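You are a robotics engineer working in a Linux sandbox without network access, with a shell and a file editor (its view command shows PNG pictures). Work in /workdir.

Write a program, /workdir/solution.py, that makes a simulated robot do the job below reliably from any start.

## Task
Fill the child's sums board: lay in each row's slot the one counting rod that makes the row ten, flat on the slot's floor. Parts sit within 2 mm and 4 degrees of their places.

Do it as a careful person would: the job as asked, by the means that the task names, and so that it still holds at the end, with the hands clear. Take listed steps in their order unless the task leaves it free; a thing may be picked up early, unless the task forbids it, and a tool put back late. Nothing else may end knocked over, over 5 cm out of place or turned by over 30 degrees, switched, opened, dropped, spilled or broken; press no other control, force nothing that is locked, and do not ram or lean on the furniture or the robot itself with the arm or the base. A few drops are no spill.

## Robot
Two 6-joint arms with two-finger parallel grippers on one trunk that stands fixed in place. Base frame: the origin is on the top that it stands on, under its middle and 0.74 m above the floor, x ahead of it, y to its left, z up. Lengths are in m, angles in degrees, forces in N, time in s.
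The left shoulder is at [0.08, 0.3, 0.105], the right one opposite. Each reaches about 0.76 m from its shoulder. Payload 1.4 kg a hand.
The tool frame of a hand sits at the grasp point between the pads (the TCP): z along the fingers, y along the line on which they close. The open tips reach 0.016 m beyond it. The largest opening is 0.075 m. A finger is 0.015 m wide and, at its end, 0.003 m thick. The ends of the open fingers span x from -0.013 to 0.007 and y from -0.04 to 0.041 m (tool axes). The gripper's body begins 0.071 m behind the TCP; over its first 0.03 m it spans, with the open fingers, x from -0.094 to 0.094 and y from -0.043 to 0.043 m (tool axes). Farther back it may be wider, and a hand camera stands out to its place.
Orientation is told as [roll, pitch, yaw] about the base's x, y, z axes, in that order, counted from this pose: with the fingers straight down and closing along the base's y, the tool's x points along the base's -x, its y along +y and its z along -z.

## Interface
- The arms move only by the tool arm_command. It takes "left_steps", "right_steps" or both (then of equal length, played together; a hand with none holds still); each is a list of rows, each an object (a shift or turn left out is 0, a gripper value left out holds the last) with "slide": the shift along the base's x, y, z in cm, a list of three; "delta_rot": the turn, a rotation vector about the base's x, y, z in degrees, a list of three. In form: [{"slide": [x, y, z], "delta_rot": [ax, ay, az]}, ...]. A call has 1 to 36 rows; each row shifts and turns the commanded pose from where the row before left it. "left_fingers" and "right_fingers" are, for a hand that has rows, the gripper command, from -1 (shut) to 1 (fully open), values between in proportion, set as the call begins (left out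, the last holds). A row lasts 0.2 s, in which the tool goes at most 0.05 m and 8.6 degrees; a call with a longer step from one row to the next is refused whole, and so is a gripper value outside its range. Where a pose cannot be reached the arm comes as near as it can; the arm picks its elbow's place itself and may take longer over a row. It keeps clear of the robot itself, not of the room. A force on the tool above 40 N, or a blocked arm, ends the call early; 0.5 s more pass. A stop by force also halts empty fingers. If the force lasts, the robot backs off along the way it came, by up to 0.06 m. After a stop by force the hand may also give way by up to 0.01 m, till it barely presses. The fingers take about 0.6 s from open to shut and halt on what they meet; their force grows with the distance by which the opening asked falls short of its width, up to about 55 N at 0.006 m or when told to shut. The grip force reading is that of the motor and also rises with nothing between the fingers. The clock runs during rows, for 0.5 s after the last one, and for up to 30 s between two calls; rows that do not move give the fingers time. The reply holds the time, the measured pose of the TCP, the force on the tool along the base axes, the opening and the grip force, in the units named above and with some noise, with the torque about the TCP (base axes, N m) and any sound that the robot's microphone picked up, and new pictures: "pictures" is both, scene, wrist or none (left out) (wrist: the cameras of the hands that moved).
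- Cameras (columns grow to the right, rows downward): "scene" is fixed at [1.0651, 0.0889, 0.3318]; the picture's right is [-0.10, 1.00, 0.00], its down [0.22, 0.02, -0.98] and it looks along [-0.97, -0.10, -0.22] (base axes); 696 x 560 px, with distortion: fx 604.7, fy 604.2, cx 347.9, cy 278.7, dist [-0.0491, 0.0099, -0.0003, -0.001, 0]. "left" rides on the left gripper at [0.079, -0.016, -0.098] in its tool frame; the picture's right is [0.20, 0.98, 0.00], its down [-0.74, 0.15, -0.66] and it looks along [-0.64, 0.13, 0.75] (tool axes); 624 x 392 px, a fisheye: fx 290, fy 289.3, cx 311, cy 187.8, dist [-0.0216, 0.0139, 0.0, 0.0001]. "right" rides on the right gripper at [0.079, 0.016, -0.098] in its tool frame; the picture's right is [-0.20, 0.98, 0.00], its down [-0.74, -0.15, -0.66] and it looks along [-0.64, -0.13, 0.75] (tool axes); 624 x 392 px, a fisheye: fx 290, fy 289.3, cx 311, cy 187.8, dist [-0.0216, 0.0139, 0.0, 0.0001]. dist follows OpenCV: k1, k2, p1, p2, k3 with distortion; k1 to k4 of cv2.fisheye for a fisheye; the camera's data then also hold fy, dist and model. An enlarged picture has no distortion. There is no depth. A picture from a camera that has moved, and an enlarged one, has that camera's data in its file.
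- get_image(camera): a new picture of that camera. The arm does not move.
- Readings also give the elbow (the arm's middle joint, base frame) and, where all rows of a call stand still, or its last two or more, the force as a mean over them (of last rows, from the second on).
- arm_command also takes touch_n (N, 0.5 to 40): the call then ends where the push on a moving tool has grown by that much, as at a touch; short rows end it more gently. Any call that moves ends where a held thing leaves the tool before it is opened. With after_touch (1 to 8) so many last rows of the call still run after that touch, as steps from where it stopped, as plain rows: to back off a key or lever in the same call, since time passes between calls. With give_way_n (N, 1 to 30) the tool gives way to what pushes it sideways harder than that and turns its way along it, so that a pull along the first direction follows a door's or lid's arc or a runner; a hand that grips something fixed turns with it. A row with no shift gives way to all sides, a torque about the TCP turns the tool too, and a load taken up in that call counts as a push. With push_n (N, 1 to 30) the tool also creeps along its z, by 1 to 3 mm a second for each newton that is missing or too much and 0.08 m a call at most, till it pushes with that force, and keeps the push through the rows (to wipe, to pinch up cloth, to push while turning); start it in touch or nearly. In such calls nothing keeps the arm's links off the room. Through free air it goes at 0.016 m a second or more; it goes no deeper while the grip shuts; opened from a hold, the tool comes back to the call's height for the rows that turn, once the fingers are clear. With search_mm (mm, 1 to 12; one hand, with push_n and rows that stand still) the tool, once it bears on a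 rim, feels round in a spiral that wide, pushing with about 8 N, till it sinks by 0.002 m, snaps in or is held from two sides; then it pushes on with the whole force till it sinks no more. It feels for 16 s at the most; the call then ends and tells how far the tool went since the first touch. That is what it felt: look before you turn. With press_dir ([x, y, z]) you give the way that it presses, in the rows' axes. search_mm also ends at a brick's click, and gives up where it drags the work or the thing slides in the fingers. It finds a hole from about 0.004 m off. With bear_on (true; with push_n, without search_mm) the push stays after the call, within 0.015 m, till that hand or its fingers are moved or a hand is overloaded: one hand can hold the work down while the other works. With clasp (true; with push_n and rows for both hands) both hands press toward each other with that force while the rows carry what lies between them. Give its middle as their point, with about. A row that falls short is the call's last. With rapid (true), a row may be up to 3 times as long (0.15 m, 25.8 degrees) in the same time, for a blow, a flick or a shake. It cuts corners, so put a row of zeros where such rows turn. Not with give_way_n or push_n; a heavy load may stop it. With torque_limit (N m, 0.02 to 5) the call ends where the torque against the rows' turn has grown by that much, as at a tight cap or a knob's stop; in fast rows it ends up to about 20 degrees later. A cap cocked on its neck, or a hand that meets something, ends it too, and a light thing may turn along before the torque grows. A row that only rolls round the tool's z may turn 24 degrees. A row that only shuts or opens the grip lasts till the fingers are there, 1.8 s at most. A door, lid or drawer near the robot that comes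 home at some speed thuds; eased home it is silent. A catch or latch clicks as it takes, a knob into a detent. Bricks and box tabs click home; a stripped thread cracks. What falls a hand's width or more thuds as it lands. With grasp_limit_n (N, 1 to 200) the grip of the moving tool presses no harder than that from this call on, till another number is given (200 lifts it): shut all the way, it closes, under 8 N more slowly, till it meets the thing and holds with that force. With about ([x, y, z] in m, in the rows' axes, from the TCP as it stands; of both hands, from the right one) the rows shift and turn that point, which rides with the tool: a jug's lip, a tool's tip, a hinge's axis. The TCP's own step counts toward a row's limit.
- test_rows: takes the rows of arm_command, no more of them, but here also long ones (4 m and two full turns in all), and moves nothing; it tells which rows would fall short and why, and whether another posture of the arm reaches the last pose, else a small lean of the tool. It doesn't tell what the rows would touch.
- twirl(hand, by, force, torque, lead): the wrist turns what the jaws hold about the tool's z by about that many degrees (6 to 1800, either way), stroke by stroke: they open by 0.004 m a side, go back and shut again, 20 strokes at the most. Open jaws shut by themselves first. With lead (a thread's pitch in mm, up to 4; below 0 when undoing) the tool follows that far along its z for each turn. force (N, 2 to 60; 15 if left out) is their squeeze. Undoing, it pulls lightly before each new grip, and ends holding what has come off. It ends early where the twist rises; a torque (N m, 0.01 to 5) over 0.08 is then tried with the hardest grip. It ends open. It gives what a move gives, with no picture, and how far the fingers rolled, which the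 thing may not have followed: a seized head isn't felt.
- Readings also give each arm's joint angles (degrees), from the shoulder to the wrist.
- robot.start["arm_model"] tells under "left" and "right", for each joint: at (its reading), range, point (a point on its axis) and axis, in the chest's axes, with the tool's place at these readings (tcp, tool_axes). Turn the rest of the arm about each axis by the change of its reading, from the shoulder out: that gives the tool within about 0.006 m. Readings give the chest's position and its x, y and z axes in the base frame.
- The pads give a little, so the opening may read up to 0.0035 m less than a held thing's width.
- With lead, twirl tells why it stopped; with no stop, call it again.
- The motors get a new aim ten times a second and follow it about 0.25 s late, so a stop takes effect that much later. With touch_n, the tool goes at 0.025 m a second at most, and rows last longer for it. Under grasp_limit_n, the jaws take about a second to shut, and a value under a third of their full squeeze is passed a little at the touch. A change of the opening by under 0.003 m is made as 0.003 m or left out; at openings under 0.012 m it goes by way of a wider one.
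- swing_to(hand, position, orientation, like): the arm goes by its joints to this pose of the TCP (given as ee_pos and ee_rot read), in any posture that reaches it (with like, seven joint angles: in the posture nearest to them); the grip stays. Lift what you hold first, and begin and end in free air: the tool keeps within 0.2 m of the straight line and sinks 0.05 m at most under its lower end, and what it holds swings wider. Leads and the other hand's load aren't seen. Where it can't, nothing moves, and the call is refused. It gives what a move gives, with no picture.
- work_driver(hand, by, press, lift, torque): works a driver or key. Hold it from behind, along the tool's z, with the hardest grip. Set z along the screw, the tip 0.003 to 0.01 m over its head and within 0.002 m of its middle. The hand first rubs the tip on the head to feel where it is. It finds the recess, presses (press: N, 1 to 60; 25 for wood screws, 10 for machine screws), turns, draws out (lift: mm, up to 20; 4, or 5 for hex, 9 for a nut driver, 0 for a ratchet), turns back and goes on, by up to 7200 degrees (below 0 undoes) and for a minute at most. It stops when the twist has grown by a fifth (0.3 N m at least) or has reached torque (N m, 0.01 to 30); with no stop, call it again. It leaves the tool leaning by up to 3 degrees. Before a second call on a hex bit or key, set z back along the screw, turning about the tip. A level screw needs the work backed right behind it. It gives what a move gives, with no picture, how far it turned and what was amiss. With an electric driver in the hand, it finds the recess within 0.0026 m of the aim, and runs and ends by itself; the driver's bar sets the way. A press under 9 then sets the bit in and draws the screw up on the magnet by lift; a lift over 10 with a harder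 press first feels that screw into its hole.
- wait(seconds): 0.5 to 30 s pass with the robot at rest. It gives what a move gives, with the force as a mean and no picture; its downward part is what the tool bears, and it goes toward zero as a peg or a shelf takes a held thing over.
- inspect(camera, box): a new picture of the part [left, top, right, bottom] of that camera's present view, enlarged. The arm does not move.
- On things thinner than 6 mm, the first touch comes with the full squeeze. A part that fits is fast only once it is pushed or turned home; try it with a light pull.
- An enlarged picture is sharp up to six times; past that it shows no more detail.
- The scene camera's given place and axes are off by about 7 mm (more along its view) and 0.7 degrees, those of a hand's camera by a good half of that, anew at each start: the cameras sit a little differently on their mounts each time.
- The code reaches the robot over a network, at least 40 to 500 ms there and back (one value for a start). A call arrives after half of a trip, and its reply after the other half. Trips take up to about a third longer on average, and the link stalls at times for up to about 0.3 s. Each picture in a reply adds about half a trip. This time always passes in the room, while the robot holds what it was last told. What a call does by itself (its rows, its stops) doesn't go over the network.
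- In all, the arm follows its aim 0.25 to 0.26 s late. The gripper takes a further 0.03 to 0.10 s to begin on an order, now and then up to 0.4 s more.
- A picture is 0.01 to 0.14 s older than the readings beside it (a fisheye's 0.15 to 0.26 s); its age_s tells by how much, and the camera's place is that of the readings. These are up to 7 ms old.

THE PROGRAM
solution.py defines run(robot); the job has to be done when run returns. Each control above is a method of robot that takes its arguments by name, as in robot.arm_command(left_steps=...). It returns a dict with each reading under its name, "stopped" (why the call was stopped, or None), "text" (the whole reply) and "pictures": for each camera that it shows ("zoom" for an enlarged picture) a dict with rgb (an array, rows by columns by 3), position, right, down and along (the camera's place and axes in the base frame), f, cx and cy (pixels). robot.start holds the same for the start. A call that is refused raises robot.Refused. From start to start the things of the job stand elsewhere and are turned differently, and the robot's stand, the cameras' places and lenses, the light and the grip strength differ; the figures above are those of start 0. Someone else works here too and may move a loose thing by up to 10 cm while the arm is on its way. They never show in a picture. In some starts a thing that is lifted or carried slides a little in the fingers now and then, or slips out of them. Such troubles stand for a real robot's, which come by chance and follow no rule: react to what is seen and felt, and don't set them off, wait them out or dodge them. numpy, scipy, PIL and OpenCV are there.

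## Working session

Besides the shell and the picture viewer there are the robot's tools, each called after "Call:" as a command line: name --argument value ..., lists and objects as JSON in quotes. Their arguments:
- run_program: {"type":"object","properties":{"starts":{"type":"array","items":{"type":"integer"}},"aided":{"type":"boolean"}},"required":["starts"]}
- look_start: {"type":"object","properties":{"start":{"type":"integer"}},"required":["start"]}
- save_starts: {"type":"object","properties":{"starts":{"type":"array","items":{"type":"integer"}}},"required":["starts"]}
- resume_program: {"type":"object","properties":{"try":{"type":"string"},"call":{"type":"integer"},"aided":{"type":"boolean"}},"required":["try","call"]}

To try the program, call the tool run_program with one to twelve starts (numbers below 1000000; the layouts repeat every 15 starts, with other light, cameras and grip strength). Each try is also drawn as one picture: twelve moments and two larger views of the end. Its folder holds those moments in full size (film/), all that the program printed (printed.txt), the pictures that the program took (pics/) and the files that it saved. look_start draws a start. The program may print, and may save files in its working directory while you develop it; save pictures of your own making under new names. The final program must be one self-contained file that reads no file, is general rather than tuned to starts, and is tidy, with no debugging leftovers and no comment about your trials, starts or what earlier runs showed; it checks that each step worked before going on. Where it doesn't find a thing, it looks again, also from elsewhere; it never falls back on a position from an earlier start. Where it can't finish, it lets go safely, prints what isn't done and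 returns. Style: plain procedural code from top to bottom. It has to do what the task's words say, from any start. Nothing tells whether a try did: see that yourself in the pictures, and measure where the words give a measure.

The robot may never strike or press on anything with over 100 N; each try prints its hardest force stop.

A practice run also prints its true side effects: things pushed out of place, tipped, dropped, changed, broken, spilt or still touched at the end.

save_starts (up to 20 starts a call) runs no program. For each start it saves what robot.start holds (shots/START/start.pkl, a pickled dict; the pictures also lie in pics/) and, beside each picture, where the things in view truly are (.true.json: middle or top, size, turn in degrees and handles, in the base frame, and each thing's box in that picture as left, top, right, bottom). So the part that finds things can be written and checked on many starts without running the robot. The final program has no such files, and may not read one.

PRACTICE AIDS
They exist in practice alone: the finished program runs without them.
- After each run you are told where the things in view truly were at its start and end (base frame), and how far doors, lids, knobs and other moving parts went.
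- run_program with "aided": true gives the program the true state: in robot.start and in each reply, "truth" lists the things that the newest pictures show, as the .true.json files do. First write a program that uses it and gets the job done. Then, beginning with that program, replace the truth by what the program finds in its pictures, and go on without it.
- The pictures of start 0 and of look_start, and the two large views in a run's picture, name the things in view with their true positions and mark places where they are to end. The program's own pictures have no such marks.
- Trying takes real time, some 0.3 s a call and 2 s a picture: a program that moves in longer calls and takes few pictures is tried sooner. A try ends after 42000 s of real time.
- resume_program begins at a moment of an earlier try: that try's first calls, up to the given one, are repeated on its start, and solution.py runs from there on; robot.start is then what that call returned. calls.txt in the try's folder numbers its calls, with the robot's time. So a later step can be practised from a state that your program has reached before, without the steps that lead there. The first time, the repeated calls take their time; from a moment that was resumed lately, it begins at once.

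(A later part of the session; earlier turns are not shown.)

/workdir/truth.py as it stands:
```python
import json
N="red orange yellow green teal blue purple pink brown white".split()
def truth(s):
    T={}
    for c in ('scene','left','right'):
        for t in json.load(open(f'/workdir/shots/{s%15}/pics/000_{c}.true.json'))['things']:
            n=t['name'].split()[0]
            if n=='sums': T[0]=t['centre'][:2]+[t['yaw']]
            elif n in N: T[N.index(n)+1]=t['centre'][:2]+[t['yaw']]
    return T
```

```bash
cd /workdir && cat src/c3_rods.py
```

```text
# ---------------------------------------------------------------- seeing the rods

def rod_half(size):
    return np.array([size, 1, 1]) * UNIT / 2


def tint_gap(rgb, tint):
    """How far colours lie from a tint. Shade makes a colour paler, so that counts for less."""
    away = chroma(rgb) - tint
    length = np.linalg.norm(tint)
    paler = np.clip(-(away @ tint) / length, 0, 0.3 * length)
    return np.linalg.norm(away + 0.7 * paler[..., None] * tint / length, axis=-1)


def tint_map(rgb):
    """For each colour the size of the rod that it suits best; over ten for wood and squares."""
    tints = np.array(list(TINTS.values()) + OTHER_TINTS)
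    return np.argmin([tint_gap(rgb, tint) for tint in tints], axis=0) + 1


def rod_edges(size, eye, focal):
    """Points on the edges that a rod shows to an eye. Their last figure is 1 on its outline.
    A face that shows only a few pixels wide counts as one edge along its middle."""
    half, axes, edges = rod_half(size) - 0.0001, np.eye(3), []

    def width(face):
        nearest = np.clip(eye, -half, half) * (1 - np.abs(face)) + face * half
        return (eye - nearest) @ face * UNIT * focal / (np.linalg.norm(eye - nearest) + UNIT / 2) ** 2

    for along in range(3):
        a, b = (along + 1) % 3, (along + 2) % 3
        for faces in [(i * axes[a], j * axes[b]) for i in (-1, 1) for j in (-1, 1)]:
            other, face = sorted(faces, key=width)
            corner = (face + other) * half - face * UNIT / 2 * (0 < width(other) < 4)
            if width(face) >= 4:
                edges += [np.r_[point, width(other) < 4] for point in edge_points(
                    corner - half * axes[along], corner + half * axes[along], -other,
                    0.0025 if along == 0 and size > 2 else 0.0012, 0.002)]
    return np.array(edges)


def fit_rod(view, size, guess, spread, others=(), spans=(0.004, 0.0025, 0.0012)):
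    """Fit a rod to its edges. Returns its pose, the share of the visible edge points that agree,
    the number of its ends that were seen, and a score; or None where the picture denies it."""
    rod, eye, tint = guess, view.camera[:3, 3], np.array(TINTS[size])

    def contrast(outside, inside):
        gap = tint_gap(inside, tint)
        step = np.log((inside.sum(-1) + 18) / (outside.sum(-1) + 18))
        step = np.maximum(step, -0.5 * step).clip(0, 0.6)
        return (edges[:, 9:10] * (tint_gap(outside, tint) - gap) + step) * np.exp(-(gap / 0.35) ** 4)

    for span in spans:
        edges = rod_edges(size, apply(inverse(rod), eye), view.lens["f"])
        places = apply(rod, edges[:, :3])
        usable = ~hidden_by(others, eye, places) & is_clear(view, project(view.lens, apply(inverse(view.camera), places)))
        usable &= (edges[:, 9] > 0) | (span < 0.002)
        edges = edges[usable]
        if len(edges) < 14:
            return None
        pixels, normals, score, visible = find_edges(view, rod, edges, span, contrast)
        good = visible & (score > 0.09)
        if good.sum() < 14:
            return None
        rod, miss, _ = fit_pose(view, rod, edges[good, :3], pixels[good], normals[good], guess, spread,
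                                max(1.0, 600 * span))
    good[good] = np.abs(miss) < np.where(np.abs(edges[good, 3]) < 0.5, 2.0, 1.3)
    weight = visible * np.where(edges[:, 9] > 0, 1.0, 0.4)
    across = (np.abs(edges[:, 3]) < 0.5) & (np.abs(edges[:, 3:6] @ rod[2, :3]) < 0.7)
    ends = [across & (side * edges[:, 0] > 0) for side in (-1, 1)]
    end_shares = [good[end].sum() / min(visible[end].sum(), 12) for end in ends if visible[end].sum() >= 5]
    share = weight[good].sum() / weight.sum()
    if share < 0.55 or min(end_shares, default=0) < 0.5 or colour_share(view, size, rod, others) < 0.55:
        return None
    return Record(pose=rod, share=share, ends=len(end_shares), score=share ** 3 * weight[good].sum())


def colour_share(view, size, rod, others):
    """How much of the face that a rod would turn upward shows the rod's colour."""
    half, up = rod_half(size), np.argmax(np.abs(rod[2, :3]))
    points = np.array(np.meshgrid(np.linspace(-0.9, 0.9, 3 * size + 3), (-0.65, 0.65), (-0.65, 0.65))).reshape(3, -1).T
    points[:, up] = np.sign(rod[2, up])
    places = apply(rod, points * half)
    pixels = project(view.lens, apply(inverse(view.camera), places))
    seen = is_clear(view, pixels) & ~hidden_by(others, view.camera[:3, 3], places)
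    return np.mean(tint_map(sample(view.rgb, pixels[None, seen])) == size) if seen.sum() > 3 else 0.0


def rod_guesses(view, size, around, reach, floor):
    """Rough poses of patches of the rod's colour that lie within reach of a place, on a level floor.

    Seen on the planes of its top and of its foot, a rod's outline overlaps in its footprint.
    """
    step, mask = 0.002, True
    for height in (UNIT,) if size == 10 else (UNIT, 0.002):
        rgb, seen = top_view(view, flat_pose(*around, 0, floor + height), (reach, reach), step)
        mask = mask & seen & (tint_gap(rgb, np.array(TINTS[size])) < (0.12 if size > 8 else 0.3))
        mask[mask] = tint_map(rgb[mask]) == size
    if size == 10:
        whiteness = ndimage.gaussian_filter(np.log(rgb[..., 1] + 6) / 0.3 + warmth(rgb) / 0.06, 0.8)
        grey = table = mask
        for _ in range(3):
            level = cv2.blur(whiteness * table, (35, 35)) / (cv2.blur(table.astype(np.float32), (35, 35)) + 1e-3)
            mask, table = grey & (whiteness > level + 1.0), grey & (np.abs(whiteness - level + 0.4) < 1.2)
    mask = ndimage.binary_opening(ndimage.binary_closing(mask, np.ones((6, 6))), iterations=2)
    labels, count = ndimage.label(mask)
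    guesses, length = [], size * UNIT
    for label in np.argsort(-np.bincount(labels.ravel())[1:])[:6] + 1:
        cells = np.argwhere(labels == label)[:, ::-1].astype(np.float32)
        middle, sides, angle = cv2.minAreaRect(cells)
        long, short = (max(sides) + 1) * step, (min(sides) + 1) * step
        if not (0.3 * length < long < length + 0.03 and 0.008 < short < 0.036):
            continue
        guess = flat_pose(*(np.array(middle) * step - reach + around), angle + 90 * (sides[1] > sides[0]), floor + UNIT / 2)
        spare = abs(length - long) / 2
        guesses += [guess @ pose(shift=(x, 0, 0)) for x in ((0,) if spare < 0.003 else (0, -spare, spare))]
        guesses += [guess @ pose((0, 0, turn)) for turn in (30, 60) if size == 1]
    return guesses


def turned_like(rod, like, size):
    """Of the poses in which a rod looks the same, the one that is turned most like another."""
    turns = [m for m in Rotation.create_group("O").as_matrix() if size == 1 or abs(m[0, 0]) > 0.5]
    return rod @ pose(max(turns, key=lambda m: np.trace(like[:3, :3].T @ rod[:3, :3] @ m)))


def slot_pose(board, size):
    """Where the rod of this size belongs."""
    return board @ pose(shift=(SLOT_END - size * UNIT / 2, (5.5 - size) * ROW_PITCH, SLOT_FLOOR + UNIT / 2))


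def known_rods(job, but=None):
    """The poses of the rods that lie loose or in their slots."""
    rods = {**job.rods, **{size: slot_pose(job.board, size) for size in job.done}}
    return {size: rod for size, rod in rods.items() if size != but}


def known_boxes(job, but=None):
    """The board and the rods, each as a pose and half sizes."""
    return [(job.board, np.r_[BOARD_HALF, BOARD_TOP])] + [(rod, rod_half(k)) for k, rod in known_rods(job, but).items()]


def rod_axis(size):
    return np.outer(np.linspace(-1, 1, size), ((size - 1) * UNIT / 2, 0, 0))


def gap_beside(boxes, size, rod):
    """How far a rod's axis stays from these boxes, as seen from above."""
    return min(box_distance(box, half, apply(rod, rod_axis(size)) * (1, 1, 0) + (0, 0, box[2, 3])).min()
               for box, half in boxes)


def see_loose_rod(job, view, size, may_lean=True):
    """The best fit of a rod within this picture, or None. It lies flat on the table, unless it has
    come down on the board or on another rod."""
    boxes, expected = known_boxes(job, size), [job.rods[size]] if size in job.rods else []

    def guesses_on(floor):
        places = [(guess, apply(inverse(job.board), guess[:3, 3]))
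                  for guess in rod_guesses(view, size, view.camera[:2, 3], 0.33, floor)]
        return [guess for guess, (x, y, _) in places if abs(x) < WORK_HALF_WIDTH + 0.08 and WORK_FRONT < y < 0.36]

    low = guesses_on(0)
    flat = low + [flat_pose(*rod[:2, 3], heading(rod[:3, 0]), UNIT / 2) for rod in expected]
    fits = [fit_rod(view, size, guess, [0.5, 0.5, 15, 0.02, 0.02, 0.002], boxes)
            for guess in flat if gap_beside(boxes, size, guess) > 0]
    best = max(filter(None, fits), key=lambda fit: fit.score, default=None)
    if not may_lean or (best and best.share > 0.85 and best.ends == 2):
        return best
    tilt = min(20, 60 / size)
    fits = [fit_rod(view, size, guess @ pose(turn), [15, tilt, 15, 0.02, 0.02, 0.008], boxes, (0.005, 0.004, 0.0025, 0.0015, 0.0012))
            for guess in expected + low + guesses_on(0.013) + guesses_on(0.026) if gap_beside(boxes, size, guess) < UNIT
            for turn in ((0, 0, 0), (0, -tilt, 0), (0, tilt, 0), (-30, 0, 0), (30, 0, 0))]
    fits = [fit for fit in fits if fit and fit.share > 0.72 and (best is None or fit.score > 1.15 * best.score)]
    best = max(fits, key=lambda fit: fit.score, default=best)
    if best:
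        best.pose = turned_like(best.pose, flat_pose(0, 0, heading(best.pose[:3, 0])), size)
    return best


def is_seated(job, view, board, size):
    """Whether the picture shows the rod just where it would be on its slot's floor."""
    moved = board @ inverse(job.board)
    boxes = [(moved @ box, half) for box, half in known_boxes(job, size)]
    fit = fit_rod(view, size, slot_pose(board, size), [0.5, 0.1, 0.1, 0.0003, 0.0003, 0.0003], boxes, (0.0019, 0.0012))
    return fit is not None and fit.share > 0.7 and np.linalg.norm((fit.pose - slot_pose(board, size))[:3, 3]) < 0.0015
```

```bash
cd /workdir && cat src/d1_room.py src/d2_plan.py
```

```text
# ---------------------------------------------------------------- keeping clear

def robot_room(job, arm, q, balls=HAND_BALLS):
    """The least gap between balls that ride on the tool and the robot's pole, bases and upper arms."""
    tool, _, joints = chain(arm, q)
    points = np.r_[apply(tool, balls[:, :3]), apply(true_tool(arm, q), balls[:, :3])]
    gaps = [segment_distance((0, 0, 0), (0, 0, 0.041), points) - 0.049, np.hypot(points[:, 0], points[:, 1]) - 0.019]
    for other in job.arms:
        shoulder, elbow = (joints if other is arm else other.parked_joints)[1:3]
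        gaps += [box_distance(flat_pose(*other.base, 0), BASE_HALF, points),
                 np.linalg.norm(points - shoulder, axis=1) - 0.046, segment_distance(shoulder, elbow, points) - 0.033]
    return (np.min(gaps, axis=0) - np.tile(balls[:, 3], 2)).min()


def outreach(job, tool, balls=HAND_BALLS):
    """How far the hand stands out sideways beyond the job's own part of the table."""
    return (np.abs(apply(inverse(job.board) @ tool, balls[:, :3])[:, 0]) + balls[:, 3]).max() - WORK_HALF_WIDTH


def with_load(size, held):
    return np.r_[HAND_BALLS, np.c_[apply(held, rod_axis(size)), np.full(size, 0.011)]]


def free_room(job, arm, q, balls, boxes):
    """The least gap to anything on a way through the air."""
    tool = true_tool(arm, q)
    points = apply(tool, balls[:, :3])
    gaps = np.min([points[:, 2] - UNIT] + [box_distance(box, half, points) for box, half in boxes], axis=0)
    front = apply(inverse(job.board), tool[:3, 3])[1] - WORK_FRONT - 0.03 if len(balls) > len(HAND_BALLS) else np.inf
    return min((gaps - balls[:, 3]).min(), robot_room(job, arm, q, balls), 0.05 - outreach(job, tool, balls), front)


def leaned(arm, tool, angle):
    """The pose tipped about the fingertips so that the wrist comes nearer to the arm's base."""
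    tips = apply(tool, (0, 0, TIP_REACH))
    out = (tips[:2] - arm.base) / np.linalg.norm(tips[:2] - arm.base)
    return turned_about((angle * out[1], -angle * out[0], 0), tips) @ tool


def within_reach(arm, tool, most_lean=30, q=None, margin=5):
    """Joint angles for the pose, leaned by no more than it takes; or None."""
    for angle in range(0, most_lean + 1, 3):
        found = solve(arm, leaned(arm, tool, angle), q)
        if found is not None and joint_margin(arm, found) >= margin:
            return found
        if found is not None and found[3] < arm.limits[3, 1] - margin:
            break
    return None


def detours(arm, start, end):
    """Lists of joint angles to pass through between two postures, the plainest first."""
    def lifted(q, height):
        return within_reach(arm, raised(true_tool(arm, q), height), q=q)

    middle = (start + end) / 2
    yield []
    for height in (0.03, 0.07, 0.11):
        yield [lifted(middle, height)]
        yield [lifted(start, height), lifted(end, height)]
    for open_posture in ((5, 110, 65), (25, 85, 70), (0, 100, 80), (45, 55, 75)):
        first, between, last = (np.r_[q[0], open_posture, 90, q[5]] for q in (start, middle, end))
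        yield from ([between], [first], [last], [first, last])


def route(job, arm, start, end, balls=HAND_BALLS, but=None):
    """The joint angles to pass through for a clear way from start to end, and how much less room
    than wanted it leaves at its tightest."""
    boxes = known_boxes(job, but)
    wanted = min(0.018, *(free_room(job, arm, q, balls, boxes) for q in (start, end))) - 0.003
    found = []
    for detour in detours(arm, start, end):
        if any(q is None for q in detour):
            continue
        stations = [start] + detour + [end]
        room = min(free_room(job, arm, q, balls, boxes) for a, b in zip(stations, stations[1:])
                   for q in np.linspace(a, b, 3 + int(np.abs(b - a).max() / 6))[1:])
        found.append((stations[1:], wanted - room))
        if room >= wanted:
            break
    return min(found, key=lambda option: option[1])


def can_do(arm, stations):
    """Ask the robot whether the arm gets through these joint angles in turn."""
    legs = list(zip([arm.q] + stations, stations))
    step = max(12, sum(np.abs(b - a).max() for a, b in legs) / (35 - len(legs)))
    path = [q for a, b in legs for q in np.linspace(a, b, 2 + int(np.abs(b - a).max() / step))[1:]]
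    try:
        reply = arm.robot.test_rows(**{arm.name + "_steps": rows_along(arm, [chain(arm, q)[0] for q in path])})
    except arm.robot.Refused:
        return False
    return "short" not in reply["text"]


def travel(job, arm, q, balls=HAND_BALLS, opening=None, picture=False):
    """Go by a clear way to these joint angles."""
    return swing(arm, [q] if job.board is None else route(job, arm, arm.q, q, balls)[0], opening, picture)


def park(job, but=None):
    for arm in job.arms:
        if arm is not but and np.abs(arm.q - PARK).max() > 3:
            travel(job, arm, PARK)


# ---------------------------------------------------------------- choosing a grip

def grip_pose(size, pitch, reach, roll=0):
    """The tool in a rod's frame, with the camera toward +x and the fingertips `reach` from that end."""
    tips = (size * UNIT / 2 - reach, 0, 0.006 * np.abs(np.sin(np.radians([pitch, roll]))).sum() - 0.001)
    return (pose((roll, 0, 0), tips) @ pose(np.diag([1.0, -1.0, -1.0])) @ pose((0, pitch, 0))
            @ pose(shift=(0.002, 0, -TIP_REACH)))


def tipped_pose(board, size, way, shift, roll=1, pitch=1):
    """The rod over its slot, tipped by shares of the full angles so that one corner at the camera's
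    end is lowest. `shift` places that corner as in INSERTION."""
    corner = rod_half(size) * (1, way.side, -1)
    place = (np.array(shift) / 1000 + (SLOT_PLAY, SLOT_PLAY, BOARD_TOP - SLOT_FLOOR)) * (1, way.side, 1)
    turn = (-way.side * roll * 15, pitch * (2 + 8 / size), 0)
    return slot_pose(board, size) @ pose((0, 0, way.turn)) @ pose(shift=place) @ turned_about(turn, corner)


def insertion_stations(board, size, way, held):
    axes = tipped_pose(board, size, way, (0, 0, 0), 0, 0)[:3, :3] * (1, way.side, 1)
    return [(tipped_pose(board, size, way, shift, roll, pitch) @ inverse(held), axes @ force,
             apply(held, rod_half(size) * (along, 0, -1))) for shift, roll, pitch, force, along in INSERTION]


def finger_room(boxes, tool, opening):
    """The least gap between the opened fingers and these boxes."""
    outline = [(x, side * (opening / 2 + y), z) for side in (-1, 1)
               for x, y, z in ((0.006, 0.003, 0.016), (-0.008, 0.003, 0.016), (0, 0, 0.016), (0.006, 0.0045, 0.006),
                               (-0.005, 0.0045, 0.006), (-0.015, 0.0045, 0.006), (-0.023, 0.006, -0.004))]
    return min(box_distance(box, half, apply(tool, outline)).min() for box, half in boxes)


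def strain(job, arm, tool):
    """How awkward a pose is for an arm; infinite where it is out of reach."""
    q = within_reach(arm, tool, 0) if np.linalg.norm(tool[:2, 3] - arm.base) < 0.68 else None
    room = -1 if q is None else robot_room(job, arm, q)
    if room < -0.01:
        return np.inf
    return (max(0, 0.03 - room) * 200 + max(0, 0.008 - room) * 600 + max(0, 14 - joint_margin(arm, q)) * 0.3
            + max(0, outreach(job, tool)) * 150)


def laying_ways(job, size):
    """The ways in which an arm can lay the rod in its slot, the best first."""
    ways = []
    for arm, pitch, turn in product(job.arms, PITCHES, (0, 180)):
        grip = grip_pose(size, pitch, min(size * UNIT / 2, MAX_REACH))
        level = strain(job, arm, raised(slot_pose(job.board, size), 0.005) @ pose((0, 0, turn)) @ grip)
        for side in (-1, 1) if np.isfinite(level) else ():
            way = Record(arm=arm, pitch=pitch, turn=turn, side=side, grip=grip)
            way.cost = 0.7 * level + 0.5 * strain(job, arm, tipped_pose(job.board, size, way, (0, 0, 15)) @ grip)
            ways.append(way)
    return sorted((way for way in ways if np.isfinite(way.cost)), key=lambda way: way.cost)


def grip_choices(job, size, ways):
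    """All ways to take a rod, the best first. Those with no `way` into the slot only serve to shift
    the rod to a handier place."""
    rod, boxes, length = job.rods[size], known_boxes(job, size), size * UNIT
    middle = min(length / 2, MAX_REACH)
    reaches = [middle] + [r for r in (0.04, 0.025, 0.012, 0.09, length - 0.03, length - 0.012)
                          if abs(r - middle) > 0.006 and 0.005 < r < length - 0.005]
    choices = []
    for arm, turn, pitch, reach, roll in product(job.arms, range(0, 360, 90 if size == 1 else 180), PITCHES, reaches, ROLLS):
        plain = abs(pitch) * 0.12 + abs(roll) * 0.2 + (roll / 8) ** 2 + abs(middle - reach) * 80
        if choices and plain > min(choice.cost for choice in choices) + 8:
            continue
        taking = pose((0, 0, turn)) @ grip_pose(size, pitch, reach, roll)
        cost = plain + strain(job, arm, rod @ taking)
        if not np.isfinite(cost):
            continue
        room = finger_room(boxes, rod @ taking, PICK_OPENING)
        opening = np.clip(PICK_OPENING + 2 * (room - 0.004), TIGHT_OPENING, PICK_OPENING)
        cost += max(0, 0.006 - room) * 1000 + max(0, 0.001 - finger_room(boxes, rod @ taking, opening)) * 6000
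        cost += sum(3 + 5 * (other == pitch) for *same, other in job.failed_grips if same == [size, arm.name, turn])
        grip = dict(arm=arm, turn=turn, pitch=pitch, reach=reach, roll=roll, opening=opening, taking=taking)
        choices.append(Record(**grip, way=None, cost=cost + 22))
        for way in ways if 0.15 * length < reach < middle + 0.001 else ():
            if way.arm is arm and way.pitch == pitch:
                turned = abs(wrap(heading(rod[:3, 0]) + turn - heading(job.board[:3, 0]) - way.turn)) > 45
                choices.append(Record(**grip, way=way, cost=cost + way.cost + 3 * turned))
    return sorted(choices, key=lambda choice: choice.cost)


def free_spots(job, size):
    """Places on the table where the rod would lie well clear of everything, the handiest first."""
    boxes = known_boxes(job, size) + [(flat_pose(*arm.base, 0), BASE_HALF + 0.02) for arm in job.arms]
    boxes.append((np.eye(4), np.full(3, 0.08)))
    spots = []
    for x, y, yaw in product(np.arange(-0.33, 0.34, 0.03), np.arange(-0.13, 0.24, 0.03), (0, 90, 45, 135)):
        spot = job.board @ flat_pose(x, y, yaw, UNIT / 2)
        ends = apply(flat_pose(x, y, yaw), rod_axis(size))
        if np.abs(ends[:, 0]).max() < WORK_HALF_WIDTH - 0.03 and ends[:, 1].min() > WORK_FRONT + 0.05:
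            gap = gap_beside(boxes, size, spot)
            nearest = min(np.linalg.norm(spot[:2, 3] - arm.base) for arm in job.arms)
            spots += [(abs(nearest - 0.3) - min(gap, 0.05) + 0.02 * (yaw != 0), len(spots), spot)] * int(gap > 0.028)
    return [spot for _, _, spot in sorted(spots)]


def choose_spot(job, size, arm, grip, spots, ways):
    """The pose at which to set down a rod that is held with this grip, so that it can be taken
    anew for its slot; or None."""
    found = []
    for spot, turn in product(spots, (0, 180)):
        cost = strain(job, arm, spot @ pose((0, 0, turn)) @ grip)
        if np.isfinite(cost):
            cost += min(way.cost - ways[0].cost + strain(job, way.arm, spot @ pose((0, 0, other)) @ way.grip)
                        for way in ways[:8] for other in (0, 180))
            found.append((cost, len(found), spot @ pose((0, 0, turn))))
            if cost < 3 or len(found) > 60:
                break
    return min(found)[2] if found and np.isfinite(min(found)[0]) else None


def rehearsal(job, size, choice):
    """The joint angles of the whole move with this grip, or None where a part of it can't be done."""
    arm, grip = choice.arm, grip_pose(size, choice.pitch, choice.reach)
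    taking = job.rods[size] @ choice.taking
    choice.hover, down = within_reach(arm, raised(taking, HOVER)), within_reach(arm, raised(taking, -0.003), 0)
    if choice.way:
        over = within_reach(arm, tipped_pose(job.board, size, choice.way, (-4, -6, 30)) @ grip)
        stations = insertion_stations(job.board, size, choice.way, inverse(grip))
    else:
        over = within_reach(arm, raised(choice.spot @ grip, HOVER))
        stations = [(raised(choice.spot @ grip, -0.004), np.zeros(3), np.zeros(3))]
    laying = [within_reach(arm, target, 0, over, 3) for target, _, _ in stations]
    if any(q is None for q in [choice.hover, down, over] + laying):
        return None
    carrying, tight = route(job, arm, choice.hover, over, with_load(size, inverse(grip)), size)
    if tight > 0.01:
        return None
    return (route(job, arm, arm.q, choice.hover)[0] + [down, choice.hover] + carrying
            + [q + winding(arm, q, force, point) for q, (_, force, point) in zip(laying, stations)])


def choose_grip(job, size):
    """The best grip whose moves the robot says it can make, with the other arm out of the way."""
    ways, spots = laying_ways(job, size), None
    for choice in grip_choices(job, size, ways)[:150] if ways else ():
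        arm = choice.arm
        if choice.way is None:
            spots = free_spots(job, size) if spots is None else spots
            choice.spot = choose_spot(job, size, arm, grip_pose(size, choice.pitch, choice.reach), spots, ways)
        stations = rehearsal(job, size, choice) if choice.way or choice.spot is not None else None
        if stations:
            park(job, but=arm)
            if arm.opening > PICK_OPENING + 0.003:
                set_fingers(arm, PICK_OPENING)
            if can_do(arm, stations):
                return choice
    return None
```

```bash
cd /workdir && cat src/e_find.py src/f_job.py
```

```text
# ---------------------------------------------------------------- looking round

def park(job, but=None):
    for arm in job.arms:
        if arm is not but and np.abs(arm.q - PARK).max() > 3:
            swing(arm, PARK)


def view_from(arm, reply):
    """The hand camera's view after a move, which is fetched anew where the move brought none."""
    if arm.name not in reply["pictures"]:
        reply = arm.robot.get_image(camera=arm.name)
    if len(arm.finger_fits) < 5 and arm.opening > FULL_OPENING - 0.001:
        fit_fingers(arm, reply["pictures"][arm.name])
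    return make_view(reply["pictures"][arm.name], arm)


def look_from(job, arm, q):
    park(job, but=arm)
    return view_from(arm, swing(arm, q, FULL_OPENING, picture=True))


def find_board(job):
    """Look over the table with both hands and calibrate them on the board. Returns the views."""
    views, sightings = [], []
    for turns, stretch in (((0, 30, 60), 0), ((45, 15, -15), 25)):
        for arm in job.arms:
            for turn in turns:
                views.append(look_from(job, arm, PARK + (turn, stretch, -stretch, 0, 0, 0)))
                sightings.append((views[-1], see_board(views[-1], None, {}, True)))
        sightings = sorted((s for s in sightings if s[1]), key=lambda s: -s[1].score)
        if sightings and sightings[0][1].score > 500:
            forget_board(job, sightings[0][1].pose)
            for view, fit in sightings:
                calibrate(job, view, fit)
            break
    for view in views:
        view.camera = true_tool(view.arm, view.q) @ true_mount(view.arm)
    return views


def sees(view, places):
    """Which places a view shows near enough to tell a rod."""
    local = apply(inverse(view.camera), places)
    pixels = project(view.lens, local)
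    inside = [is_clear(view, pixels + step) for step in ((-15, -15), (15, -15), (0, 15))]
    return np.all(inside, axis=0) & (np.linalg.norm(local, axis=1) < 0.38)


def lookouts(job):
    """Postures for searching the table that keep the hand within the job's own area."""
    found = []
    for arm in job.arms:
        def outward(q):
            return np.abs(apply(inverse(job.board) @ true_tool(arm, q), HAND_OUTLINE)[:, :2]).max()

        limit = max(WORK_HALF_WIDTH, outward(PARK) + 0.005)
        for turn in range(-75, 76, 15):
            for stretch, roll in ((0, 0), (25, 0), (0, -80), (0, 80)):
                q = PARK + (turn, stretch, -stretch, 0, 0, roll)
                if max(outward(q), outward(q * (1, 1, 1, 1, 1, 0.5))) < limit:
                    found.append((arm, q))
    return found


def find_rods(job, sizes, views=(), near=None):
    """Search the table until these rods are found, first where nothing has been looked at yet."""
    cells = apply(job.board, [(x, y, UNIT / 2) for x in np.arange(-0.42, 0.43, 0.03) for y in np.arange(-0.18, 0.25, 0.03)])
    interest = np.exp(-(np.linalg.norm(cells - (job.board if near is None else near)[:3, 3], axis=1)
                        / (0.4 if near is None else 0.14)) ** 2)
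    options, scores, views = lookouts(job), {}, list(views)
    for _ in range(14):
        for view in views:
            interest[sees(view, cells)] *= 0.1
            for size in sizes:
                fit = see_loose_rod(job, view, size)
                if fit and fit.score > scores.get(size, 0):
                    job.rods[size], scores[size] = fit.pose, fit.score
        if len(scores) == len(sizes) or not options:
            return

        def gain(option):
            arm, q = option
            view = Record(**{**vars(arm.open_view), "camera": true_tool(arm, q) @ arm.mount})
            return interest[sees(view, cells)].sum() / (1 + np.abs(q - arm.q).max() / 400)

        arm, q = options.pop(int(np.argmax([gain(option) for option in options])))
        park(job, but=arm)
        views = [look_from(job, arm, q)] if can_do(arm, [q]) else []
        for view in views:
            board_in(job, view, known_rods(job), False)


# ---------------------------------------------------------------- taking a rod

def holds_rod(arm):
    return UNIT - 0.0045 < arm.opening < UNIT + 0.003


def squared(held):
    """A rod's pose in the tool's frame once the pads have centred and squared it."""
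    pitch = np.degrees(np.arctan2(held[2, 0], held[0, 0]))
    return pose((0, -pitch, 0), (held[0, 3], 0, held[2, 3])) @ pose(np.diag([1.0, -1.0, -1.0]))


def see_held_rod(view, size, held):
    """The rod's pose in the tool's frame as this picture shows it, or None. One picture tells its
    depth and tilt only roughly, so those change much only where it has clearly slid."""
    tool = view.camera @ inverse(true_mount(view.arm))
    firm = fit_rod(view, size, tool @ held, [0.5, 0.4, 0.5, 0.003, 0.0005, 0.001])
    guesses = [held]
    if firm is None or firm.share < 0.75:
        guesses = [turned_about((0, pitch, 0), (0, 0, 0.01)) @ held @ pose(shift=(x, 0, z))
                   for pitch in (0, -6, 6, -12, 12) for x in (0, -0.006, 0.006) for z in (0, -0.004)]
    fits = [fit_rod(view, size, tool @ guess, [0.5, 4, 0.5, 0.004, 0.0005, 0.003]) for guess in guesses]
    loose = max(filter(None, fits), key=lambda fit: fit.score, default=None)
    if loose and firm:
        slid = six_numbers(inverse(firm.pose) @ loose.pose)
        if loose.share < firm.share or (abs(slid[1]) < 3 and np.abs(slid[3:]).max() < 0.0025):
            loose = None
    return inverse(tool) @ (loose or firm).pose if loose or firm else None


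def rise(arm, height=HOVER, opening=None, picture=False):
    q, _ = within_reach(arm, raised(true_tool(arm, arm.q), height), q=arm.q)
    target = raised(true_tool(arm, arm.q), height) if q is None else true_tool(arm, q)
    return glide(arm, target, 0.012, opening, picture)


def take_rod(job, size):
    """Pick a rod up. Returns the grip that was chosen, with the rod's pose in the hand; or None."""
    choice = choose_grip(job, size)
    if choice is None:
        return None
    arm, planned = choice.arm, job.rods[size]
    grip = grip_pose(size, choice.turn, choice.pitch, choice.reach)
    view = view_from(arm, swing(arm, within_reach(arm, raised(planned @ grip, HOVER))[0], PICK_OPENING, picture=True))
    board_in(job, view, known_rods(job), False)
    fit = see_loose_rod(job, view, size)
    if fit is None:
        del job.rods[size]
        return None
    rod = job.rods[size] = turned_like(fit.pose, planned, size)
    moved = six_numbers(inverse(planned) @ rod)
    if np.abs(moved[:3]).max() > 10 or np.abs(moved[3:]).max() > 0.012:
        return None

    for _ in range(3):
        q, _ = within_reach(arm, rod @ grip, 12, arm.q)
        if q is None:
            break
        target = true_tool(arm, q)
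        if true_tool(arm, arm.q)[2, 3] > target[2, 3] + 0.03:
            glide(arm, raised(target, 0.018))
        view = view_from(arm, glide(arm, target, 0.005, picture=True))
        fit = see_loose_rod(job, view, size)
        if fit is None:
            break
        rod = job.rods[size] = turned_like(fit.pose, planned, size)
        held = inverse(true_tool(arm, arm.q)) @ rod @ pose((0, 0, choice.turn))
        miss = apply(inverse(rod), true_tool(arm, arm.q)[:3, 3]) - apply(
            inverse(rod), leaned(arm, rod @ grip, within_reach(arm, rod @ grip, 12, arm.q)[1])[:3, 3])
        if np.abs(miss).max() > 0.008:
            break
        if np.all(np.abs(miss) < (0.004, 0.004, 0.0018)):
            set_fingers(arm, 0)
            if not holds_rod(arm):
                set_fingers(arm, PICK_OPENING)
                break
            view = view_from(arm, rise(arm, picture=True))
            choice.held = see_held_rod(view, size, squared(held))
            choice.held = squared(held) if choice.held is None else choice.held
            choice.source = job.rods.pop(size)
            return choice
    rise(arm)
    return None


# ---------------------------------------------------------------- laying it in its slot

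def lay_rod(job, size, choice):
    arm = choice.arm

    def tool_at(board, shift, roll=1, pitch=1):
        return tipped_pose(board, size, choice, shift, roll, pitch) @ inverse(choice.held)

    def station(x, y, z, roll, pitch, force, along):
        tool = tool_at(board, np.array([x, y, z]) / 1000, roll, pitch)
        level = tipped_pose(board, size, choice, (0, 0, 0), 0, 0)
        return (tool, level[:3, :3] @ np.multiply(force, (1, choice.side, 1)),
                apply(choice.held, rod_half(size) * (along, 0, -1)))

    aim = np.array([-0.004, -0.006, 0.005])
    reply = swing(arm, within_reach(arm, tool_at(job.board, (-0.004, -0.006, 0.03)))[0], picture=True)
    for attempt in range(5):
        if not holds_rod(arm):
            return False
        view = view_from(arm, reply)
        held = see_held_rod(view, size, choice.held)
        choice.held = choice.held if held is None else held
        board = board_in(job, view, {**known_rods(job), size: true_tool(arm, arm.q) @ choice.held}, True)
        board = job.board if board is None else board
        miss = six_numbers(inverse(tool_at(board, aim) @ choice.held) @ true_tool(arm, arm.q) @ choice.held)
        if np.all(np.abs(miss) < (3, 2, 0.8, 0.002, 0.002, 0.004)) or attempt == 4:
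            break
        reply = glide(arm, tool_at(board, aim), 0.005, picture=True)
    for step in STEPS:
        bear(arm, [station(*step)], picture=True)
    set_fingers(arm, 0.025)
    rise(arm, 0.03)
    view = view_from(arm, rise(arm, 0.03, FULL_OPENING, picture=True))
    job.done.add(size)
    return True


STEPS = [(-4, -6, -6, 1, 1, (0, 0, 0), 1),
         (-4, -6, -3, 1, 1, (0, 0, -5), 1),
         (1, -6, -3, 1, 1, (4.5, 0, -5), 1),
         (1, -6, -3, 1, 0, (3, 0, -6), 0),
         (0, 1, -5, 1, 0, (1, 4, -5), 0),
         (0, 0, -7, 0, 0, (0, 2, -8), 0),
         (0, 0, -7, 0, 0, (0, 0, 0), 0)]


def run(robot):
    job = make_job(robot)
    views = find_board(job)
    find_rods(job, list(NAMES), views)
    for size in sorted(NAMES, reverse=True):
        for attempt in range(3):
            if size not in job.rods:
                find_rods(job, [size])
            choice = take_rod(job, size) if size in job.rods else None
            if choice and lay_rod(job, size, choice):
                break
    park(job)
```

```bash
cd /workdir && cat x_debug.py lib.py replay.py t_plan.py
```

```text
# ---- development logging
import pickle as _pk, traceback as _tb, sys as _sys
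_LOG, _TXT = [], []
def _note(*a):
    _TXT.append(' '.join(str(np.round(x, 1).tolist()) if isinstance(x, (np.ndarray, float)) else str(x) for x in a))
def _mm(m): return six_numbers(m) * [1, 1, 1, 1e3, 1e3, 1e3]
def _pack(r):
    r = dict(r); r['pictures'] = {k: dict(p, rgb=cv2.imencode('.png', p['rgb'])[1]) for k, p in r.get('pictures', {}).items()}
    return r
class _Spy:
    def __init__(s, robot): s._r = robot; s.start = robot.start; s.Refused = robot.Refused; _LOG.append(('start', {}, _pack(robot.start)))
    def __getattr__(s, n):
        def f(**k):
            try: r = getattr(s._r, n)(**k)
            except s.Refused as e:
                _note('REFUSED', n, str(e)[:200]); _LOG.append((n, k, None)); raise
            _LOG.append((n, k, _pack(r)))
            if n != 'test_rows' and (r.get('stopped') or 'short' in r['text']): _note('  !!', len(_LOG) - 1, n, r.get('stopped'), [l for l in r['text'].split('\n') if 'short' in l][:1])
            return r
        return f
def _watch(name, show):
    f = globals()[name]
    def g(*a, **k):
        r = f(*a, **k)
        try: show(r, _sys._getframe(1).f_locals, *a, **k)
        except Exception as e: _note('watch', name, repr(e))
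        return r
    globals()[name] = g
_J = []
_watch('make_job', lambda r, L, *a: _J.append(r))
_watch('find_rods', lambda r, L, job, sizes, *a, **k: _note('find', len(_LOG) - 1, sizes, 'missing', [s for s in sizes if s not in job.rods], 'fingers', [len(a.finger_fits) for a in job.arms]))
_watch('choose_grip', lambda c, L, job, size: _note('ROD', size, len(_LOG) - 1, c and (c.arm.name, round(float(c.cost), 1), 'turn', c.turn, c.lay_turn, 'pitch', c.pitch, 'reach', c.reach, 'side', c.side)))
_watch('take_rod', lambda c, L, job, size: _note(' took', size, len(_LOG) - 1, c and (round(c.arm.opening * 1e3, 1), _mm(grip_pose(size, 0, c.pitch, c.reach) @ c.held).round(1).tolist())))
_watch('see_held_rod', lambda r, L, view, size, held: _note('  held', len(_LOG) - 1, None if r is None else _mm(inverse(held) @ r)))
_watch('board_in', lambda r, L, job, view, rods, needed: needed and r is None and _note('  NO BOARD', len(_LOG) - 1))
def _true(rep, size, c):
    T = {t['name'].split()[0]: t for t in rep.get('truth', [])}
    if NAMES[size] not in T or 'sums' not in T: return ()
    t, b = T[NAMES[size]], T['sums']
    p = apply(inverse(slot_pose(flat_pose(*b['centre'][:2], b['yaw']), size) @ pose((0, 0, c.lay_turn))), t['centre']) * (1e3, c.side * 1e3, 1e3)
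    return 'TRUE', p.round().astype(int), round(t['foot_top_z'][0] * 1e3 - 16), round(t['foot_top_z'][1] * 1e3 - 34), t['tilt']
def _corner(L):
    c, size, arm = L['choice'], L['size'], L['choice'].arm
    m = inverse(tipped_pose(L['board'], size, c, (0, 0, 0), 0, 0)) @ true_tool(arm, arm.q) @ c.held
    k = rod_half(size) * (1, c.side, -1); f = k * (-1, 1, 1); t = turn_of(m)
    rep = _LOG[-1][2]
    return 'near', (apply(m, k) - k) * (1e3, c.side * 1e3, 1e3), 'far', ((apply(m, f) - f) * (1e3, c.side * 1e3, 1e3))[1:], 'roll,pitch', np.array([-c.side * t[0], t[1]]), 'F', np.array(rep[arm.name + '_force']), *_true(rep, size, c)
_watch('glide', lambda r, L, arm, *a, **k: (_LOG[-1][1].update(_res=arm.q - arm.goal, _push=arm.push.copy(), _lag=arm.lag.copy()), 'board' in L and _note('  glide', len(_LOG) - 1, *_corner(L))))
_watch('bear', lambda r, L, *a, **k: _note('  bear', len(_LOG) - 1, *_corner(L)))
_run = run
def run(robot):
    try: _run(_Spy(robot))
    except Exception: _note(_tb.format_exc()); print('CRASH', _tb.format_exc()[-600:])
    if '_OFFLINE' not in globals():
        _pk.dump(_LOG, open('log.pkl', 'wb')); open('notes.txt', 'w').write('\n'.join(_TXT) + '\n')
import glob,pickle,time,sys
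from truth import truth
from sheet import sheet
exec(''.join(open(f).read() for f in sorted(glob.glob('/workdir/src/*.py'))))
np.set_printoptions(precision=2,suppress=True,linewidth=200)
def start_of(s):
    return Record(start=pickle.load(open(f'/workdir/shots/{s}/start.pkl','rb')))
def outline(im,view,M,half,col=(255,0,255),k=1):
    import itertools
    C=np.array(list(itertools.product((-1,1),repeat=3)))
    for i in range(8):
        for j in range(i):
            if abs(C[i]-C[j]).sum()==2:
                P=np.linspace(C[i],C[j],12)*half
                cv2.polylines(im,[np.round(((project(view.lens,apply(inverse(view.camera)@M,P))+.5)*k-.5)*8).astype(np.int32)],False,col,1,cv2.LINE_AA,3)
def u8(v): return np.clip(v.rgb*110/np.median(v.rgb[v.clear]),0,255).astype(np.uint8)
import pickle,glob,cv2,numpy as np,copy,sys
def unpack(r):
    r=dict(r);r['pictures']={k:dict(p,rgb=cv2.imdecode(p['rgb'],1)) for k,p in r['pictures'].items()};return r
class Stop(BaseException): pass
class Fake:
    class Refused(Exception): pass
    def __init__(s,L,upto): s.L=L;s.i=0;s.start=unpack(L[0][2]);s.upto=upto
    def __getattr__(s,n):
        def f(**k):
            s.i+=1
            if s.i>=len(s.L) or s.i>s.upto: raise Stop
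            if s.L[s.i][0]!=n: print('DIVERGED',s.i,n,s.L[s.i][0]);raise Stop
            if s.L[s.i][2] is None: raise s.Refused('x')
            return unpack(s.L[s.i][2])
        return f
def replay(d,names=(),upto=1e9):
    """returns namespace and captured calls [(name,call,args,result,locals)] of the run's own solution"""
    d=sorted(glob.glob(f'/workdir/runs/{d}'))[-1];G={'_OFFLINE':1};exec(open(d+'/solution.py').read(),G);C=[]
    def snap(x):
        R=G['Record']
        if isinstance(x,R): return R(**{k:(None if k in('robot','open_view') else v if k in('rgb','clear','lens') else snap(v)) for k,v in vars(x).items()})
        if isinstance(x,(list,tuple)): return type(x)(snap(v) for v in x)
        if isinstance(x,dict): return {k:snap(v) for k,v in x.items()}
        return copy.copy(x) if isinstance(x,(np.ndarray,set)) else x
    for n in names: G['_watch'](n,lambda r,L,*a,n=n,**k:C.append((n,len(G['_LOG'])-1,snap(a),snap(r))))
    L=pickle.load(open(d+'/log.pkl','rb'))
    try: G['run'](Fake(L,upto))
    except Stop: pass
    return G,C,L
if __name__=='__main__':
    G,C,L=replay(sys.argv[1],sys.argv[2].split(','));pickle.dump(C,open(f'cap_{sys.argv[1]}.pkl','wb'));print(len(C))
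from lib import *
class R:
    class Refused(Exception): pass
    def __init__(s,st): s.start=st
import lib
lib.park=lambda *a,**k:None;lib.set_fingers=lambda *a:None;lib.can_do=lambda *a:True
for s in map(int,sys.argv[1:]):
    job=make_job(R(start_of(s).start));T=truth(s);job.board=flat_pose(*T[0]);job.rods={k:flat_pose(*T[k],UNIT/2) for k in NAMES};t=time.time();o=[]
    for a in job.arms: a.q=PARK.copy()
    for k in range(10,0,-1):
        c=choose_grip(job,k)
        if c is None: o.append(f'{k}:NONE');continue
        if c.cost>7:
            q=solve(c.arm,job.rods[k]@c.taking)
            o.append(f"{k}:{c.arm.name[0]} c{c.cost:.0f} p{c.pitch} r{c.roll} e{c.reach*1e3:.0f} room{robot_room(job,c.arm,q)*1e3:.0f} "+(f'lay{c.way.cost:.0f}' if c.way else 'MOVE'))
        if c.way is None:
            job.rods[k]=c.spot;c=choose_grip(job,k);o.append(f'-> {c.arm.name[0]} c{c.cost:.0f}')
        del job.rods[k];job.done.add(k)
    print(s,f'{time.time()-t:.0f}s','; '.join(o))
```

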